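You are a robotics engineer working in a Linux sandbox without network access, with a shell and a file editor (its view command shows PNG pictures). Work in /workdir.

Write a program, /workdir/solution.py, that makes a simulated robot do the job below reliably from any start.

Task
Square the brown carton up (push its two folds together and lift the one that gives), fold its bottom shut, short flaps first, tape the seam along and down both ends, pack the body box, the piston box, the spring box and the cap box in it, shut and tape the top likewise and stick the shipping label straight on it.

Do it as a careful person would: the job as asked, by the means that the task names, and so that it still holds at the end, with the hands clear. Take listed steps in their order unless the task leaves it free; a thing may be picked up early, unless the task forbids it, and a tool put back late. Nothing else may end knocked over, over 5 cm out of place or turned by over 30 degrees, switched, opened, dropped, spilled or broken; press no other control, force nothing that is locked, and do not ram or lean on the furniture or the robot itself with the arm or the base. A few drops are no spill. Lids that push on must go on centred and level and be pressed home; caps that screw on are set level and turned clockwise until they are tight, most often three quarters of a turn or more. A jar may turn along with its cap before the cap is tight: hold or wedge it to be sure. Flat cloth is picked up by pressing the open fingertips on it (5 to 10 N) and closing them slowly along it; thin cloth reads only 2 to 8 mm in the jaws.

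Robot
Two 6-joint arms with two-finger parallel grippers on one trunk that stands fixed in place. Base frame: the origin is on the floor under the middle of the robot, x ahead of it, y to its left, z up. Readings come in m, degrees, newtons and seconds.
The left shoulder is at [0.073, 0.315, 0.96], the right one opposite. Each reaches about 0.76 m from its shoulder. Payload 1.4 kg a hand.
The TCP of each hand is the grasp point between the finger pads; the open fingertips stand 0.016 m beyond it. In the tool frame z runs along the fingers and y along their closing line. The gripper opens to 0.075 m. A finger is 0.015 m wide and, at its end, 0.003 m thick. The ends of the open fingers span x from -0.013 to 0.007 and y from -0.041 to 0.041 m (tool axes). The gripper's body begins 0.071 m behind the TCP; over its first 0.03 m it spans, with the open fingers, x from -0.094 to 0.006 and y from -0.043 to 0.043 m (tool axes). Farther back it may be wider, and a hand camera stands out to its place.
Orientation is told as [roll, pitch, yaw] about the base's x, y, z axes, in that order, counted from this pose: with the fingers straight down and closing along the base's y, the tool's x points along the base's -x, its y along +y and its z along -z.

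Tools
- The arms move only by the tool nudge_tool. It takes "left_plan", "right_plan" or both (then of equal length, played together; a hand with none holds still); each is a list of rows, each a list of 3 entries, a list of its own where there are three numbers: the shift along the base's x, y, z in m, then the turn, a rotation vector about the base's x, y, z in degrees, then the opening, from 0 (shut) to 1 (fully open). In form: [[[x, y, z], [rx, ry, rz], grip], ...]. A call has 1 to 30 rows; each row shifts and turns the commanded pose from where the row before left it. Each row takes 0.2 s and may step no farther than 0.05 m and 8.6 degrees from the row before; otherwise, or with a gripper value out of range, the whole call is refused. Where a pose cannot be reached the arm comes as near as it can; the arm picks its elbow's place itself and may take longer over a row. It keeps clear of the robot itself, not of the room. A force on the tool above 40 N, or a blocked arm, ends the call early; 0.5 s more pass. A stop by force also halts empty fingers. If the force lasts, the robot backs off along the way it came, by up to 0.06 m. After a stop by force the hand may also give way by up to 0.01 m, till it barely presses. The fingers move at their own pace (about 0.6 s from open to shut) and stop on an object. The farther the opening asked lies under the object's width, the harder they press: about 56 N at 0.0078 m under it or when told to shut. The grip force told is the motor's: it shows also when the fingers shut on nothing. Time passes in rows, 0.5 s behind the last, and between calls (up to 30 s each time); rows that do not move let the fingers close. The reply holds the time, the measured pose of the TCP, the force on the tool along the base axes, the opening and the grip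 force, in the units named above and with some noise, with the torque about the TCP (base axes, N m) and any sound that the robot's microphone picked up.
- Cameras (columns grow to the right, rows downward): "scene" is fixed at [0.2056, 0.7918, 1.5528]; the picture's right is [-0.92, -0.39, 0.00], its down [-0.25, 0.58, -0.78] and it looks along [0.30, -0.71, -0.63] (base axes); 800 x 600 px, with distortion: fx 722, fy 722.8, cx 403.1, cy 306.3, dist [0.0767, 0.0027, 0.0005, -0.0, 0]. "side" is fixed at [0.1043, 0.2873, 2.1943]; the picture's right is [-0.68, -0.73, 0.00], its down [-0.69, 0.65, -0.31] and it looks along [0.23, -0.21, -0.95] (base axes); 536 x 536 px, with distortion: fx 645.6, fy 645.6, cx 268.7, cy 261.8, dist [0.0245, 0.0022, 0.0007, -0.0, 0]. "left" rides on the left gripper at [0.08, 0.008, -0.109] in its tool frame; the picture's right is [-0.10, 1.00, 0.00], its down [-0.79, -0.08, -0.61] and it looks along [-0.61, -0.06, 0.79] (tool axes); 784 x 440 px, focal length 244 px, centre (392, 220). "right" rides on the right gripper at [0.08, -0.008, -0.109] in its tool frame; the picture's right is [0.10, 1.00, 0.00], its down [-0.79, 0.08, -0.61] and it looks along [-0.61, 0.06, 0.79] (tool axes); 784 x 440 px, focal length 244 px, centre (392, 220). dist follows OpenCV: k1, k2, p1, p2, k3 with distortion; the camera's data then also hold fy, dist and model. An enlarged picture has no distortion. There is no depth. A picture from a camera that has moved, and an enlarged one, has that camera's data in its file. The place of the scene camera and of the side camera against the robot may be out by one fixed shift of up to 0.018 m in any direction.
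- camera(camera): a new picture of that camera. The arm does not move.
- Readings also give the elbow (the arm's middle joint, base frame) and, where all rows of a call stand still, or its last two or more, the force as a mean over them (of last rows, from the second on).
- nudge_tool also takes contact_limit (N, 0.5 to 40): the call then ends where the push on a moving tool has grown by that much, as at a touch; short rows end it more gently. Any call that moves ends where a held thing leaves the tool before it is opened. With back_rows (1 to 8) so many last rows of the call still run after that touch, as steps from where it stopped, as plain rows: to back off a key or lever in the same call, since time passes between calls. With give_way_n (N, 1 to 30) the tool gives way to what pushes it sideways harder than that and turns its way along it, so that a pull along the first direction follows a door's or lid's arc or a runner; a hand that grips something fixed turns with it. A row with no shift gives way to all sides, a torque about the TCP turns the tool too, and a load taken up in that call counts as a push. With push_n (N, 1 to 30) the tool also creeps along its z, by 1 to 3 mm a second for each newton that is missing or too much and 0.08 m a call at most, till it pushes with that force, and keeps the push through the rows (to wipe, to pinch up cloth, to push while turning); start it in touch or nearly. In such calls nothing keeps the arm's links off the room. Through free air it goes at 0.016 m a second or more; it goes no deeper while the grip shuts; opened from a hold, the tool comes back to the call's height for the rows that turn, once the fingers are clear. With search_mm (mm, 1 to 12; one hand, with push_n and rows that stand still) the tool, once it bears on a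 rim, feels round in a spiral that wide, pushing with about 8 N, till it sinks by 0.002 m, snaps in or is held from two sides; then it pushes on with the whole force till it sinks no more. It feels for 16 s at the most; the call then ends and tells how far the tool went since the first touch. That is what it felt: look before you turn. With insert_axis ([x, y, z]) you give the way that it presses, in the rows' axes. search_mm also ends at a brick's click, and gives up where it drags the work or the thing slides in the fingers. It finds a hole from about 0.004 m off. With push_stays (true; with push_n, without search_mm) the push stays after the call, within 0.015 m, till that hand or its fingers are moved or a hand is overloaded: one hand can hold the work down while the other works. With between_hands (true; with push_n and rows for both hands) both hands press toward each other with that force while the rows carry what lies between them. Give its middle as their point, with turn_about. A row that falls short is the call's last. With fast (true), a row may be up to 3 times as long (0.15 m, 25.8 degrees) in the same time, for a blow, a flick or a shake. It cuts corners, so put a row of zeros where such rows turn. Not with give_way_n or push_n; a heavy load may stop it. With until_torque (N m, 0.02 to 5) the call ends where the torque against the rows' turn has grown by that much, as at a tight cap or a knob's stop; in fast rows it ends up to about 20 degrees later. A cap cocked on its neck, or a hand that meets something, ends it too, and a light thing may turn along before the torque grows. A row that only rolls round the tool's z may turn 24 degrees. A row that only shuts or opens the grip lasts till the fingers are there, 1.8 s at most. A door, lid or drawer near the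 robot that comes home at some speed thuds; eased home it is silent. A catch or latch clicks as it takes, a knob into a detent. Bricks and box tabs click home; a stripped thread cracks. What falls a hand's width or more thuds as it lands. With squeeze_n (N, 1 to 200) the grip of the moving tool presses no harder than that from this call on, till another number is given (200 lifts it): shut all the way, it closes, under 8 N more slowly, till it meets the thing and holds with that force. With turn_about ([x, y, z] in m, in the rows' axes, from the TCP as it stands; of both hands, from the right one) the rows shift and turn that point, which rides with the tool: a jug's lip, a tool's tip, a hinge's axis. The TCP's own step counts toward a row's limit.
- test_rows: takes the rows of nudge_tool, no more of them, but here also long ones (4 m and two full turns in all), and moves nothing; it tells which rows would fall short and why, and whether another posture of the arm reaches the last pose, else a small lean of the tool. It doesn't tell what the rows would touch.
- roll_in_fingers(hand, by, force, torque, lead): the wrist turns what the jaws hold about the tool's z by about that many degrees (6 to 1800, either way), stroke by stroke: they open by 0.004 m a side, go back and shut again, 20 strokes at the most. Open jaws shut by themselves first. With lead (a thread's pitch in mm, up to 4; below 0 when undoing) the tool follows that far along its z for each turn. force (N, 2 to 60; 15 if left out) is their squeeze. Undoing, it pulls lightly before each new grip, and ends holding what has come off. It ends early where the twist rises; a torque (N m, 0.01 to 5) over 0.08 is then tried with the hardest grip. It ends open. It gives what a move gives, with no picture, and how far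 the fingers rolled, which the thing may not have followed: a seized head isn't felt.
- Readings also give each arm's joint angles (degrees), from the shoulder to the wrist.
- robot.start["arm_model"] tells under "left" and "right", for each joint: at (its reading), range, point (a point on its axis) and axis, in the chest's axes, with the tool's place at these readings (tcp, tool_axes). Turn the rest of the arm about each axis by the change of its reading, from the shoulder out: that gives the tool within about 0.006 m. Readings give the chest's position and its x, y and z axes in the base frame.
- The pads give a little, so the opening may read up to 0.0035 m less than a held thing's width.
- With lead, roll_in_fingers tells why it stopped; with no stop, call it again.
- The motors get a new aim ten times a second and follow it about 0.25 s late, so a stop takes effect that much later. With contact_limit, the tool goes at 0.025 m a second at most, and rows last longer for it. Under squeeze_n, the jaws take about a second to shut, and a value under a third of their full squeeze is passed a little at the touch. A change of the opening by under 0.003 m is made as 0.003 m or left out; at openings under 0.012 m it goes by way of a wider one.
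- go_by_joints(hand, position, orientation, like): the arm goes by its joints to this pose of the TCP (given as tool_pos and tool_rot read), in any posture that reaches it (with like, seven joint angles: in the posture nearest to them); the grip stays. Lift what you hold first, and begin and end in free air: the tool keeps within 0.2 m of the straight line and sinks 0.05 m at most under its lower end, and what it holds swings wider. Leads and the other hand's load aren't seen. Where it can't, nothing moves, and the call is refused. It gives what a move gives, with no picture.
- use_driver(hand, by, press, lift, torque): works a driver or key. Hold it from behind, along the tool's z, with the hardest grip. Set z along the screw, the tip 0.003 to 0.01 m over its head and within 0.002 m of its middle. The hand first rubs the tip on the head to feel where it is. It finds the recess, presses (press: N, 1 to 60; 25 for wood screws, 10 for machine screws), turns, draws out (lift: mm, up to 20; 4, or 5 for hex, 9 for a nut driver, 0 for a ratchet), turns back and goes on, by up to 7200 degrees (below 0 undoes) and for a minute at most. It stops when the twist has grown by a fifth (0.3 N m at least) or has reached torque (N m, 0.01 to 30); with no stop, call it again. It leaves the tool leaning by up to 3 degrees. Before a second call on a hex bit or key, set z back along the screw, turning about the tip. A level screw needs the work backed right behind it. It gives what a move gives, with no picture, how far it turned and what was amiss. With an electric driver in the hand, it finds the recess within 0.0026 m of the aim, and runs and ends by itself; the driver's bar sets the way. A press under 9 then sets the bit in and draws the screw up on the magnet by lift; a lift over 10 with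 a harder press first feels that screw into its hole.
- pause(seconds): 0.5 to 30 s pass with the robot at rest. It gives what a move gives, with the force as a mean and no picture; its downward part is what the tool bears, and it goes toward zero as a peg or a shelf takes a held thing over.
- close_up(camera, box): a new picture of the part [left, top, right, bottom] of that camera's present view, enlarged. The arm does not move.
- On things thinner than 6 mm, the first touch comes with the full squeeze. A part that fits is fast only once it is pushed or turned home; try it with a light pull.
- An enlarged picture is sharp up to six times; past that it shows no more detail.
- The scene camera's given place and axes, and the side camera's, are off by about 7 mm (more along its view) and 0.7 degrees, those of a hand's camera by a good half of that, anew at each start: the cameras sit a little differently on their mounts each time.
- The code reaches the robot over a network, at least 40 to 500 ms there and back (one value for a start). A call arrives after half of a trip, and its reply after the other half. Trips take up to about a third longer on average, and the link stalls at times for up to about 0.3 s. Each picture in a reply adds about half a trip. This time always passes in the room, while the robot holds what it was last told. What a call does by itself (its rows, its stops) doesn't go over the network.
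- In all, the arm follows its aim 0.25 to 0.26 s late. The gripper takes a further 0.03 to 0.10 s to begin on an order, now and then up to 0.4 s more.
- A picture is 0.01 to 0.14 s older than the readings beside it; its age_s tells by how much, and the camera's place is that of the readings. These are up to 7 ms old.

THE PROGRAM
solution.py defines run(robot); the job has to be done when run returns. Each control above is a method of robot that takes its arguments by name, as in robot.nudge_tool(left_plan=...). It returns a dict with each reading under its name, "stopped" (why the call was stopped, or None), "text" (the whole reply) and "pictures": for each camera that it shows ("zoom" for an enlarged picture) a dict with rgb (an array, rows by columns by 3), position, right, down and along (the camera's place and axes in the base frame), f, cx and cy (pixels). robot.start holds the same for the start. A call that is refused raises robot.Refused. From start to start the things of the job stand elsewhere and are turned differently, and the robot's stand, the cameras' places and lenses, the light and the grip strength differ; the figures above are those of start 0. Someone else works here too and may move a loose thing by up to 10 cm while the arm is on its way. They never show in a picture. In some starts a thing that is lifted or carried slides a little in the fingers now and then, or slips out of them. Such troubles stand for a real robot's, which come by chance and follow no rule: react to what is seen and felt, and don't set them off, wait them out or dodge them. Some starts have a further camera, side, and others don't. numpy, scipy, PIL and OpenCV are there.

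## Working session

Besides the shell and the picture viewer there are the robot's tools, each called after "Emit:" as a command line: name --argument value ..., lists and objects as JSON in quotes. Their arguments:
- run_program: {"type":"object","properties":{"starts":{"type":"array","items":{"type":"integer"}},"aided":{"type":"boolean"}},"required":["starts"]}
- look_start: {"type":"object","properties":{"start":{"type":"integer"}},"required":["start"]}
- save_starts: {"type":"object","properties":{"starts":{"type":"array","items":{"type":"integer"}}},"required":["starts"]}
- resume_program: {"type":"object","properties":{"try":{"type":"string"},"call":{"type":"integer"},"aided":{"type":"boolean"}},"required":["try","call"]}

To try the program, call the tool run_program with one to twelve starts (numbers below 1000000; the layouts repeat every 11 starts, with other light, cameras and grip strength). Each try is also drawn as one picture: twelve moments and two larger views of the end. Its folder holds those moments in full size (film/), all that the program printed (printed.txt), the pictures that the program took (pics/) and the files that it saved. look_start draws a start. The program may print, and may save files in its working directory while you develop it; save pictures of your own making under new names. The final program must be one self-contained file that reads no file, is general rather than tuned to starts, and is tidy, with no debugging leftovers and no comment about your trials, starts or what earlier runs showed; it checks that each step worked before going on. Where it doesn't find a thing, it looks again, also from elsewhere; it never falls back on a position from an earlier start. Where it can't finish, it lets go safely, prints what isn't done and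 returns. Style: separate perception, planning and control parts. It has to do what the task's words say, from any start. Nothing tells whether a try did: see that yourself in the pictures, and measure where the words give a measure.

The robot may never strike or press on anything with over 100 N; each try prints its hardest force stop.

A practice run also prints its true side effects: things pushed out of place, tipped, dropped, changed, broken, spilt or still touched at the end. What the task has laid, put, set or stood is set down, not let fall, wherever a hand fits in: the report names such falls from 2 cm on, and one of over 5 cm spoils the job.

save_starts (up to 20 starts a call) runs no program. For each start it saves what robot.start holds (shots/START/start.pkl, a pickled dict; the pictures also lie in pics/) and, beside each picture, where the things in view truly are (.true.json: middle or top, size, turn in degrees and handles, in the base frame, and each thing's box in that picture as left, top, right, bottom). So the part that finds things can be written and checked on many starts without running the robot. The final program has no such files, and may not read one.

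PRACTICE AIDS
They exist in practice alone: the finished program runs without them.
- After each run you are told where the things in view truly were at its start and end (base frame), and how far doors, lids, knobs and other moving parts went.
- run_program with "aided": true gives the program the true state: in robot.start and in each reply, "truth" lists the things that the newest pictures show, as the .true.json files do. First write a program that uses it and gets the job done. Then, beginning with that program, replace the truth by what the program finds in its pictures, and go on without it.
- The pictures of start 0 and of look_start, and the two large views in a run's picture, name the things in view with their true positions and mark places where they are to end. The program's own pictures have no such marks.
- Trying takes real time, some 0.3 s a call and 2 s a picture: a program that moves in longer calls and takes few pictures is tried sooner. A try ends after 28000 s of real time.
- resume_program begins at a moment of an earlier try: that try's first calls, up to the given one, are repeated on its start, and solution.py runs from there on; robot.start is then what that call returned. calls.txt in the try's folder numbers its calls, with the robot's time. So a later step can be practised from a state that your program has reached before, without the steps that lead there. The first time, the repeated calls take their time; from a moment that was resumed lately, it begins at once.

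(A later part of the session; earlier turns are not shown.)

```bash
cd /workdir && ls && wc -l src/*.py exp/*.py tools/*
```

```text
__pycache__
exp
old
pics
runs
shots
solution.py
src
start0
tmp
tools
   178 src/control.py
    89 src/dev.py
   205 src/geom.py
    10 src/keys.py
    49 src/model.py
   496 src/plan.py
   187 src/space.py
   279 src/steps.py
   189 src/vision.py
    58 src/world_dev.py
    13 exp/a1.py
    10 exp/a2.py
    48 exp/a3.py
    28 exp/a4.py
    23 exp/e1.py
    87 exp/e10.py
    74 exp/e11.py
    56 exp/e12.py
    71 exp/e13.py
    21 exp/e14.py
    28 exp/e2.py
    24 exp/e3.py
    25 exp/e4.py
    19 exp/e5.py
    28 exp/e6.py
    73 exp/e7.py
    85 exp/e8.py
    67 exp/e9.py
     9 exp/gunlib.py
    14 exp/h1.py
    11 exp/m1.py
    33 tools/dry.py
    13 tools/fitk.py
     4 tools/last.sh
    24 tools/lib.py
     3 tools/mk.sh
    15 tools/mont.py
    12 tools/off.py
    26 tools/rect.py
  2684 total
```

```bash
cd /workdir && cat src/geom.py src/space.py src/model.py
```

```text
import itertools
import math
import numpy as np
import cv2
from scipy.spatial.transform import Rotation

# ---------------------------------------------------------------------------
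# Geometry
# ---------------------------------------------------------------------------

X, Y, Z = np.eye(3)
TOOL_DOWN = np.diag([-1.0, 1.0, -1.0])


def vec(*values):
    return np.array(values, float)


def unit(v):
    v = np.asarray(v, float)
    return v / math.sqrt(v @ v)


def cross(a, b):
    return vec(a[1] * b[2] - a[2] * b[1], a[2] * b[0] - a[0] * b[2], a[0] * b[1] - a[1] * b[0])


def rot(axis, degrees):
    return cv2.Rodrigues(unit(axis) * math.radians(degrees))[0]


def rotvec(matrix):
    """Rotation vector of a matrix, in degrees."""
    return np.degrees(Rotation.from_matrix(matrix).as_rotvec())


def from_rotvec(degrees):
    return cv2.Rodrigues(np.radians(np.asarray(degrees, float)))[0]


def wrap(degrees, period=360.0):
    return (degrees + period / 2) % period - period / 2


def heading(v):
    return math.degrees(math.atan2(v[1], v[0]))


def level(degrees):
    return vec(math.cos(math.radians(degrees)), math.sin(math.radians(degrees)), 0)


class Pose:
    """A rigid placement: position p and rotation matrix R."""

    def __init__(self, p=(0, 0, 0), R=None):
        self.p = np.array(p, float)
        self.R = np.eye(3) if R is None else np.array(R, float)

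    def __mul__(self, other):
        if isinstance(other, Pose):
            return Pose(self.p + self.R @ other.p, self.R @ other.R)
        return np.asarray(other, float) @ self.R.T + self.p

    def inv(self):
        return Pose(-self.R.T @ self.p, self.R.T)

    def shifted(self, shift):
        return Pose(self.p + np.asarray(shift, float), self.R)

    def backed(self, distance):
        """The same pose, drawn back along its own z."""
        return self.shifted(-distance * self.R[:, 2])

    def turned(self, axis, degrees, about=None):
        turn = rot(axis, degrees)
        about = self.p if about is None else np.asarray(about, float)
        return Pose(about + turn @ (self.p - about), turn @ self.R)

    def toward(self, other, share):
        turn = from_rotvec(share * rotvec(other.R @ self.R.T))
        return Pose(self.p + share * (other.p - self.p), turn @ self.R)

    def gap(self, other):
        """Distance (m) and angle (degrees) to another pose."""
        return np.linalg.norm(other.p - self.p), np.linalg.norm(rotvec(other.R @ self.R.T))

    def __repr__(self):
        return 'Pose(%s, %s)' % (np.round(self.p, 4).tolist(), np.round(to_rpy(self.R), 1).tolist())


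def nudged(pose, values):
    """A pose shifted by the first three values and turned by the rotation vector in the last three."""
    return Pose(pose.p + values[:3], from_rotvec(values[3:6]) @ pose.R)


def from_rpy(rpy):
    return Rotation.from_euler('xyz', rpy, degrees=True).as_matrix() @ TOOL_DOWN


def to_rpy(R):
    return Rotation.from_matrix(R @ TOOL_DOWN).as_euler('xyz', degrees=True)


def axes_zx(z, x):
    """Axes with this z, and x as near to the given direction as it can be."""
    z = unit(z)
    x = unit(np.asarray(x, float) - z * np.dot(x, z))
    return np.column_stack([x, cross(z, x), z])


def axes_zy(z, y):
    z = unit(z)
    y = unit(np.asarray(y, float) - z * np.dot(y, z))
    return np.column_stack([cross(y, z), y, z])


def aim(yaw, lean=0.0, roll=0.0):
    """Tool axes: fingers down, then leaning out by `lean` toward `yaw`, rolled about their own line."""
    return rot(Z, yaw) @ rot(Y, -lean) @ TOOL_DOWN @ rot(Z, roll)


# ---------------------------------------------------------------------------
# Kinematics
# ---------------------------------------------------------------------------

SIDE = {'left': 1.0, 'right': -1.0}
OTHER = {'left': 'right', 'right': 'left'}
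SHOULDER_Z = 0.96
UPPER_ARM, FOREARM, FOREARM_RISE, WRIST, HAND, FINGER_OFFSET = 0.264, 0.245, 0.06, 0.074, 0.1663, 0.044
JOINT_RANGE = np.array([[-148, 173], [-88, 118], [2, 175], [-88, 88], [2, 178], [-118, 118]], float)


def arm_base(hand):
    return vec(0.06, 0.3 * SIDE[hand], SHOULDER_Z)


def chain(hand, q):
    """The tool's pose, and a point on each joint's axis with that axis, at these joint angles."""
    side = SIDE[hand]
    yaw, upper, fore, pitch = np.radians([-side * q[0], q[1], q[1] + q[2] - 90, q[1] + q[2] + q[3] - 90])
    out, across = vec(math.cos(yaw), math.sin(yaw), 0), vec(-math.sin(yaw), math.cos(yaw), 0)

    def ahead(angle):
        return math.cos(angle) * out - math.sin(angle) * Z

    def above(angle):
        return math.sin(angle) * out + math.cos(angle) * Z

    shoulder = arm_base(hand) + 0.02 * out
    elbow = shoulder + UPPER_ARM * above(upper)
    forearm = elbow + FOREARM * ahead(fore) + FOREARM_RISE * above(fore)
    along, up = ahead(pitch), above(pitch)
    wrist = forearm + WRIST * along
    swing, roll = math.radians(side * (q[4] - 90)), math.radians(-side * q[5])
    z = math.cos(swing) * along + math.sin(swing) * across
    sideways = math.cos(swing) * across - math.sin(swing) * along
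    x = math.sin(roll) * sideways - math.cos(roll) * up
    y = math.cos(roll) * sideways + math.sin(roll) * up
    tool = Pose(wrist + HAND * z + FINGER_OFFSET * x, np.array([x, y, z]).T)
    points = np.array([arm_base(hand), shoulder, elbow, forearm, wrist, wrist])
    return tool, points, np.array([-side * Z, across, across, across, side * up, -side * z])


def forward(hand, q):
    return chain(hand, q)[0]


def inverse(hand, pose):
    """Joint angles (elbow up) for a tool pose, and their least distance from a limit in degrees."""
    side = SIDE[hand]
    w = pose.p - FINGER_OFFSET * pose.R[:, 0] - HAND * pose.R[:, 2] - arm_base(hand)
    yaw = math.atan2(w[1], w[0])
    c, s = math.cos(yaw), math.sin(yaw)
    local = np.array([[c, s, 0], [-s, c, 0], [0, 0, 1]]) @ pose.R
    z = local[:, 2]
    swing = math.asin(max(-1.0, min(1.0, z[1])))
    pitch = math.atan2(-z[2], z[0])
    if pitch < -math.pi / 2:
        pitch += 2 * math.pi
    r = math.hypot(w[0], w[1]) - 0.02 - WRIST * math.cos(pitch)
    h = w[2] + WRIST * math.sin(pitch)
    fore = math.hypot(FOREARM, FOREARM_RISE)
    cosine = (r * r + h * h - UPPER_ARM ** 2 - fore ** 2) / (2 * UPPER_ARM * fore)
    bend = math.acos(max(-1.0, min(1.0, cosine)))
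    q2 = math.atan2(r, h) - math.atan2(fore * math.sin(bend), UPPER_ARM + fore * math.cos(bend))
    q3 = bend + math.atan2(FOREARM_RISE, FOREARM)
    q4 = pitch - q2 - (q3 - math.pi / 2)
    down = vec(-math.sin(pitch), 0, -math.cos(pitch))
    roll = math.atan2(np.dot(cross(down, local[:, 0]), z), np.dot(down, local[:, 0]))
    q = np.degrees([-side * yaw, q2, q3, q4, math.pi / 2 + side * swing, -side * roll])
    q[3] = wrap(q[3])
    margin = min(np.min(q - JOINT_RANGE[:, 0]), np.min(JOINT_RANGE[:, 1] - q), math.degrees(bend) - 8)
    if cosine > 1:
        margin = min(margin, -8 - 200 * (cosine - 1))
    return q, margin


JOINT_STIFFNESS = np.array([80.0, 80.0, 80.0, 10.0, 10.0, 10.0])


def jacobian(hand, q, point):
    """Shift of a point fixed in the tool (rows 0-2) and turn (rows 3-5) for each radian of each joint."""
    tool, points, axes = chain(hand, q)
    return np.vstack([np.cross(axes, tool * point - points).T, axes.T])


# ---------------------------------------------------------------------------
# Planning: room for the arms
# ---------------------------------------------------------------------------

TABLE_Z = 0.74
FULL_OPENING = 0.075
FINGERTIP = vec(0, 0, 0.016)

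# Spheres (x, y, z in the tool's axes, radius) that stand for one shut finger and for the rest of the hand.
FINGER_SPHERES = np.array([
    [0.0005, 0.001, 0.010, 0.006], [-0.005, 0.001, -0.002, 0.010], [-0.007, 0.003, -0.023, 0.013], [-0.027, 0.003, -0.025, 0.010],
    [-0.008, 0.011, -0.052, 0.015], [-0.040, 0.010, -0.046, 0.014], [-0.063, 0.012, -0.056, 0.013], [-0.084, 0.013, -0.063, 0.012]])
PALM_SPHERES = np.array([
    [-0.012, 0.026, -0.078, 0.020], [-0.012, -0.026, -0.078, 0.020], [-0.076, 0.026, -0.078, 0.020],
    [-0.076, -0.026, -0.078, 0.020], [-0.046, 0, -0.098, 0.042], [-0.044, 0, -0.135, 0.034],
    [0.010, 0, -0.123, 0.012], [0.048, 0, -0.123, 0.012], [0.087, 0, -0.121, 0.023]])
LINK_SHARES = np.array([(1 - s) * np.eye(4)[i] + s * np.eye(4)[i + 1]
                        for i, n in enumerate((5, 6, 2)) for s in np.linspace(0, 1, n + 1)[1:]])
LINKS = len(LINK_SHARES) + 1
FINGERS = slice(LINKS + len(PALM_SPHERES), LINKS + len(PALM_SPHERES) + 2 * len(FINGER_SPHERES))
KNUCKLES = FINGERS.start + np.flatnonzero(np.tile(FINGER_SPHERES[:, 2] < -0.02, 2))


class Box:
    """A block in the room: its middle and axes, and its half sizes."""

    def __init__(self, frame, half):
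        self.frame, self.half = frame, np.array(half, float)

    def moved(self, pose):
        return Box(pose * self.frame, self.half)

    def corners(self):
        return self.frame * (self.half * np.array([(x, y, z) for x in (-1, 1) for y in (-1, 1) for z in (-1, 1)]))


class Room:
    """A set of blocks to keep clear of."""

    def __init__(self, boxes, base=None):
        parts = [np.array(part) for part in zip(*[([box.frame.p], box.frame.R, [box.half]) for box in boxes])]
        if base is not None:
            parts = [np.concatenate(pair) for pair in zip(parts, (base.middles, base.axes, base.halves))]
        self.middles, self.axes, self.halves = parts

    def plus(self, boxes):
        return Room(boxes, self)

    def gap(self, spheres):
        """Least gap between the spheres and the blocks."""
        over = np.abs((spheres[:, :3] - self.middles) @ self.axes) - self.halves
        outside = np.sqrt((np.maximum(over, 0) ** 2).sum(axis=2)) + np.minimum(over.max(axis=2), 0)
        return (outside - spheres[:, 3]).min()


TABLE = Box(Pose((0.7, 0, TABLE_Z - 0.2)), (0.5, 1.2, 0.2))
TRUNK = [Box(Pose((0, 0, 0.70)), (0.13, 0.44, 0.225)), Box(Pose((-0.02, 0, 1.4)), (0.07, 0.07, 0.5))]


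def hand_spheres(opening=0.0, held=None):
    """The hand at this opening (m), with the spheres of what it holds, in the tool's axes."""
    finger = FINGER_SPHERES + (0, opening / 2, 0, 0)
    return np.vstack([PALM_SPHERES, finger, finger * (1, -1, 1, 1)] + ([] if held is None else [held]))


SHUT_HAND, OPEN_HAND = hand_spheres(), hand_spheres(FULL_OPENING)


def arm_spheres(hand, q, shape=SHUT_HAND):
    """Spheres (x, y, z, radius) that stand for the arm and its hand at these joint angles."""
    tool, points, axes = chain(hand, q)
    spheres = np.empty((LINKS + len(shape), 4))
    spheres[:LINKS - 1, :3], spheres[:LINKS, 3] = LINK_SHARES @ points[1:5], 0.044
    spheres[LINKS - 1, :3] = points[4] + 0.048 * SIDE[hand] * axes[4]
    spheres[LINKS:, :3], spheres[LINKS:, 3] = tool * shape[:, :3], shape[:, 3]
    return spheres


def clearance(a, b):
    """Least gap between two sets of spheres."""
    return (np.sqrt(((a[:, None, :3] - b[None, :, :3]) ** 2).sum(axis=2)) - a[:, None, 3] - b[None, :, 3]).min()


def ease(room, left=None, right=None, shapes=None, fingers=None):
    """How freely the arms stand at these poses: 1 is ample, 0 is just enough.

    The fingers, which are meant to touch the work, are only kept clear of the room `fingers`."""
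    marks, arms = [], []
    for hand, pose in (('left', left), ('right', right)):
        if pose is not None:
            q, margin = inverse(hand, pose)
            spheres = arm_spheres(hand, q, (shapes or {}).get(hand, SHUT_HAND))
            arms.append(spheres)
            marks += [(margin - 4) / 14, (room.gap(spheres[7:FINGERS.start]) - 0.005) / 0.025,
                      (room.gap(spheres[KNUCKLES]) + 0.001) / 0.008]
            if len(spheres) > FINGERS.stop and fingers is not None:
                marks.append((fingers.gap(spheres[FINGERS.stop:]) - 0.005) / 0.02)
            if fingers is not None:
                marks.append(fingers.gap(spheres[FINGERS]) / 0.015)
    if len(arms) == 2:
        marks.append((clearance(*arms) - 0.035) / 0.04)
    return blend(marks)


def blend(marks):
    """One mark for many: a little under the least of them."""
    marks = np.asarray(marks, float)
    return marks.min() - math.log(np.exp(8 * (marks.min() - marks)).sum()) / 8


def best(score, bounds, rounds=30, tries=2, enough=0.8):
    """The parameters within the bounds that score highest, by an evolution strategy, and their score."""
    low, high = np.array(bounds, float).T
    chance, count = np.random.default_rng(0), 12 + 3 * len(low)
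    weights = np.log(count // 3 + 0.5) - np.log(np.arange(count // 3) + 1)
    weights /= weights.sum()
    top, top_mark = None, -np.inf
    for _ in range(tries):
        middle, spread = np.full(len(low), 0.5), np.eye(len(low)) * 0.09
        for k in range(rounds):
            trials = middle + chance.normal(size=(count * (1 if k else 3), len(low))) @ np.linalg.cholesky(spread).T
            trials = np.clip(trials, 0, 1)
            marks = np.array([score(*(low + trial * (high - low))) for trial in trials])
            order = np.argsort(-marks)[:len(weights)]
            if marks[order[0]] > top_mark:
                top, top_mark = trials[order[0]], marks[order[0]]
            steps = trials[order] - middle
            middle, spread = middle + weights @ steps, 0.65 * spread + 0.35 * (steps.T * weights) @ steps
            if k > 4 and marks[order[0]] - marks[order[-1]] < 0.015:
                break
        if top_mark > enough:
            break
    return low + top * (high - low), top_mark


def standing_off(room, hand, pose, shift, shape=SHUT_HAND):
    """A free pose for the hand, as near as may be to this pose shifted."""
    def score(*values):
        free = ease(room, **{hand: nudged(pose.shifted(shift), values)}, shapes={hand: shape}, fingers=room)
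        return blend([free, 0.5]) - 15 * np.linalg.norm(values[:3]) - 0.02 * np.linalg.norm(values[3:])

    values, mark = best(score, [(-0.025, 0.025)] * 3 + [(-15, 15)] * 3, 10, 1)
    return nudged(pose.shifted(shift), values if mark > score(*[0] * 6) else [0] * 6)


def sweep(stations, step=7.0):
    """Joint angles along straight lines between these, no farther apart than the step."""
    out = [stations[0]]
    for a, b in zip(stations, stations[1:]):
        n = max(1, math.ceil(np.abs((b - a) * (1.5, 1.5, 1.3, 1, 1, 0.7)).max() / step))
        out += [a + (b - a) * (i + 1) / n for i in range(n)]
    return out


def route(hand, start, goal, room, shape, other):
    """Joint angles for a way through free air past the room and the other arm's spheres, and its least gap."""
    def gap(q):
        spheres = arm_spheres(hand, q, shape)
        return min(room.gap(spheres[7:]), clearance(spheres, other) - 0.025)

    ends = [inverse(hand, pose)[0] for pose in (start, goal)]
    slack = [max(0.0, 0.025 - gap(q)) for q in ends]

    def least(stations):
        way = sweep(stations)
        spare = [max(s * max(0.0, 1 - np.abs(q - end).max() / 14) for s, end in zip(slack, ends)) for q in way]
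        return min(gap(q) + s for q, s in zip(way, spare))

    def detour(*p):
        vias = [inverse(hand, Pose(pose.p + p[i:i + 3], pose.toward(far, p[i + 3]).R))
                for pose, far, i in ((start, goal, 0), (goal, start, 4))]
        return [ends[0], vias[0][0], vias[1][0], ends[1]], min(vias[0][1], vias[1][1])

    def score(*p):
        stations, margin = detour(*p)
        if margin < -10:
            return margin / 14 - 5
        return blend([(margin - 4) / 8, least(stations) / 0.02, 1.4]) - 5e-4 * np.abs(np.diff(stations, axis=0)).sum()

    stations = ends
    if least(stations) < 0.02:
        values, _ = best(score, [(-0.14, 0.1), (-0.16, 0.16), (-0.02, 0.2), (0, 0.5)] * 2, 8, 2, 0.4)
        if detour(*values)[1] > 2:
            stations = max(stations, detour(*values)[0], key=least)
    return sweep(stations), least(stations)


# ---------------------------------------------------------------------------
# The things of the job
# ---------------------------------------------------------------------------

CARD = 0.004
LENGTH, WIDTH, DEPTH, FLAP = 0.21, 0.15, 0.096, 0.076
SHORT_INSET, SHORT_GAP = 0.004, 0.003
GOODS = {'body box': 'red', 'piston box': 'green', 'spring box': 'yellow', 'cap box': 'blue'}
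GOODS_HALF = vec(0.024, 0.044, 0.017)


def wall_frames(opening):
    """Each wall's middle on its inner face, in the carton's axes: x round the tube, y along it, z inward.

    The carton's axes lie in the middle of its front wall, whose bottom flap is at -y and whose inside faces +z."""
    up = vec(math.cos(math.radians(opening)), 0, math.sin(math.radians(opening)))
    a, b = vec(-LENGTH / 2, 0, CARD / 2), vec(LENGTH / 2, 0, CARD / 2)
    return {'front': Pose((a + b) / 2), 'right': Pose(b + WIDTH / 2 * up, rot(Y, -opening)),
            'back': Pose((a + b) / 2 + WIDTH * up, rot(Y, 180)), 'left': Pose(a + WIDTH / 2 * up, rot(Y, 180 - opening))}


def carton_boxes(pose, opening, flaps):
    """The walls and flaps as blocks. `flaps` gives the inward fold of each (wall, end); the bottom end is -1."""
    boxes = {}
    for wall, frame in wall_frames(opening).items():
        short = wall in ('left', 'right')
        half_span, half_depth = (WIDTH if short else LENGTH) / 2, DEPTH / 2 - SHORT_INSET * short
        frame = pose * frame
        boxes[wall] = Box(frame * Pose((0, 0, -CARD / 2)), (half_span, half_depth, CARD / 2))
        for end in (-1, 1):
            hinge = frame * Pose((0, end * half_depth, 0), rot(X, end * flaps.get((wall, end), 0.0)))
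            boxes[wall, end] = Box(hinge * Pose((0, end * FLAP / 2, -CARD / 2)), (half_span - SHORT_GAP * short, FLAP / 2, CARD / 2))
    return boxes


TRAY_HALF = vec(0.095, 0.125, 0.0055)
FEEDER_HALF = vec(0.06, 0.059, 0.0375)
LABEL_HALF = vec(0.038, 0.057, 0.0003)
GUN_HEIGHT = 0.029
ROLL, ROLLER, HANDLE = vec(0.03, 0.008, 0), vec(0.142, -0.052, 0), vec(-0.093, -0.015, 0)


def gun_boxes(pose):
    """The tape gun as blocks. Its axes: x from the handle to the nose, z along the axle of the roll."""
    roll = [Box(Pose(ROLL, rot(Z, angle)), (0.052, 0.030, GUN_HEIGHT)) for angle in (0, 60, 120)]
    nose = Box(Pose((0.115, -0.032, 0), rot(Z, -35)), (0.045, 0.015, GUN_HEIGHT))
    return [box.moved(pose) for box in roll + [nose, Box(Pose(HANDLE), (0.0625, 0.011, 0.017))]]
```

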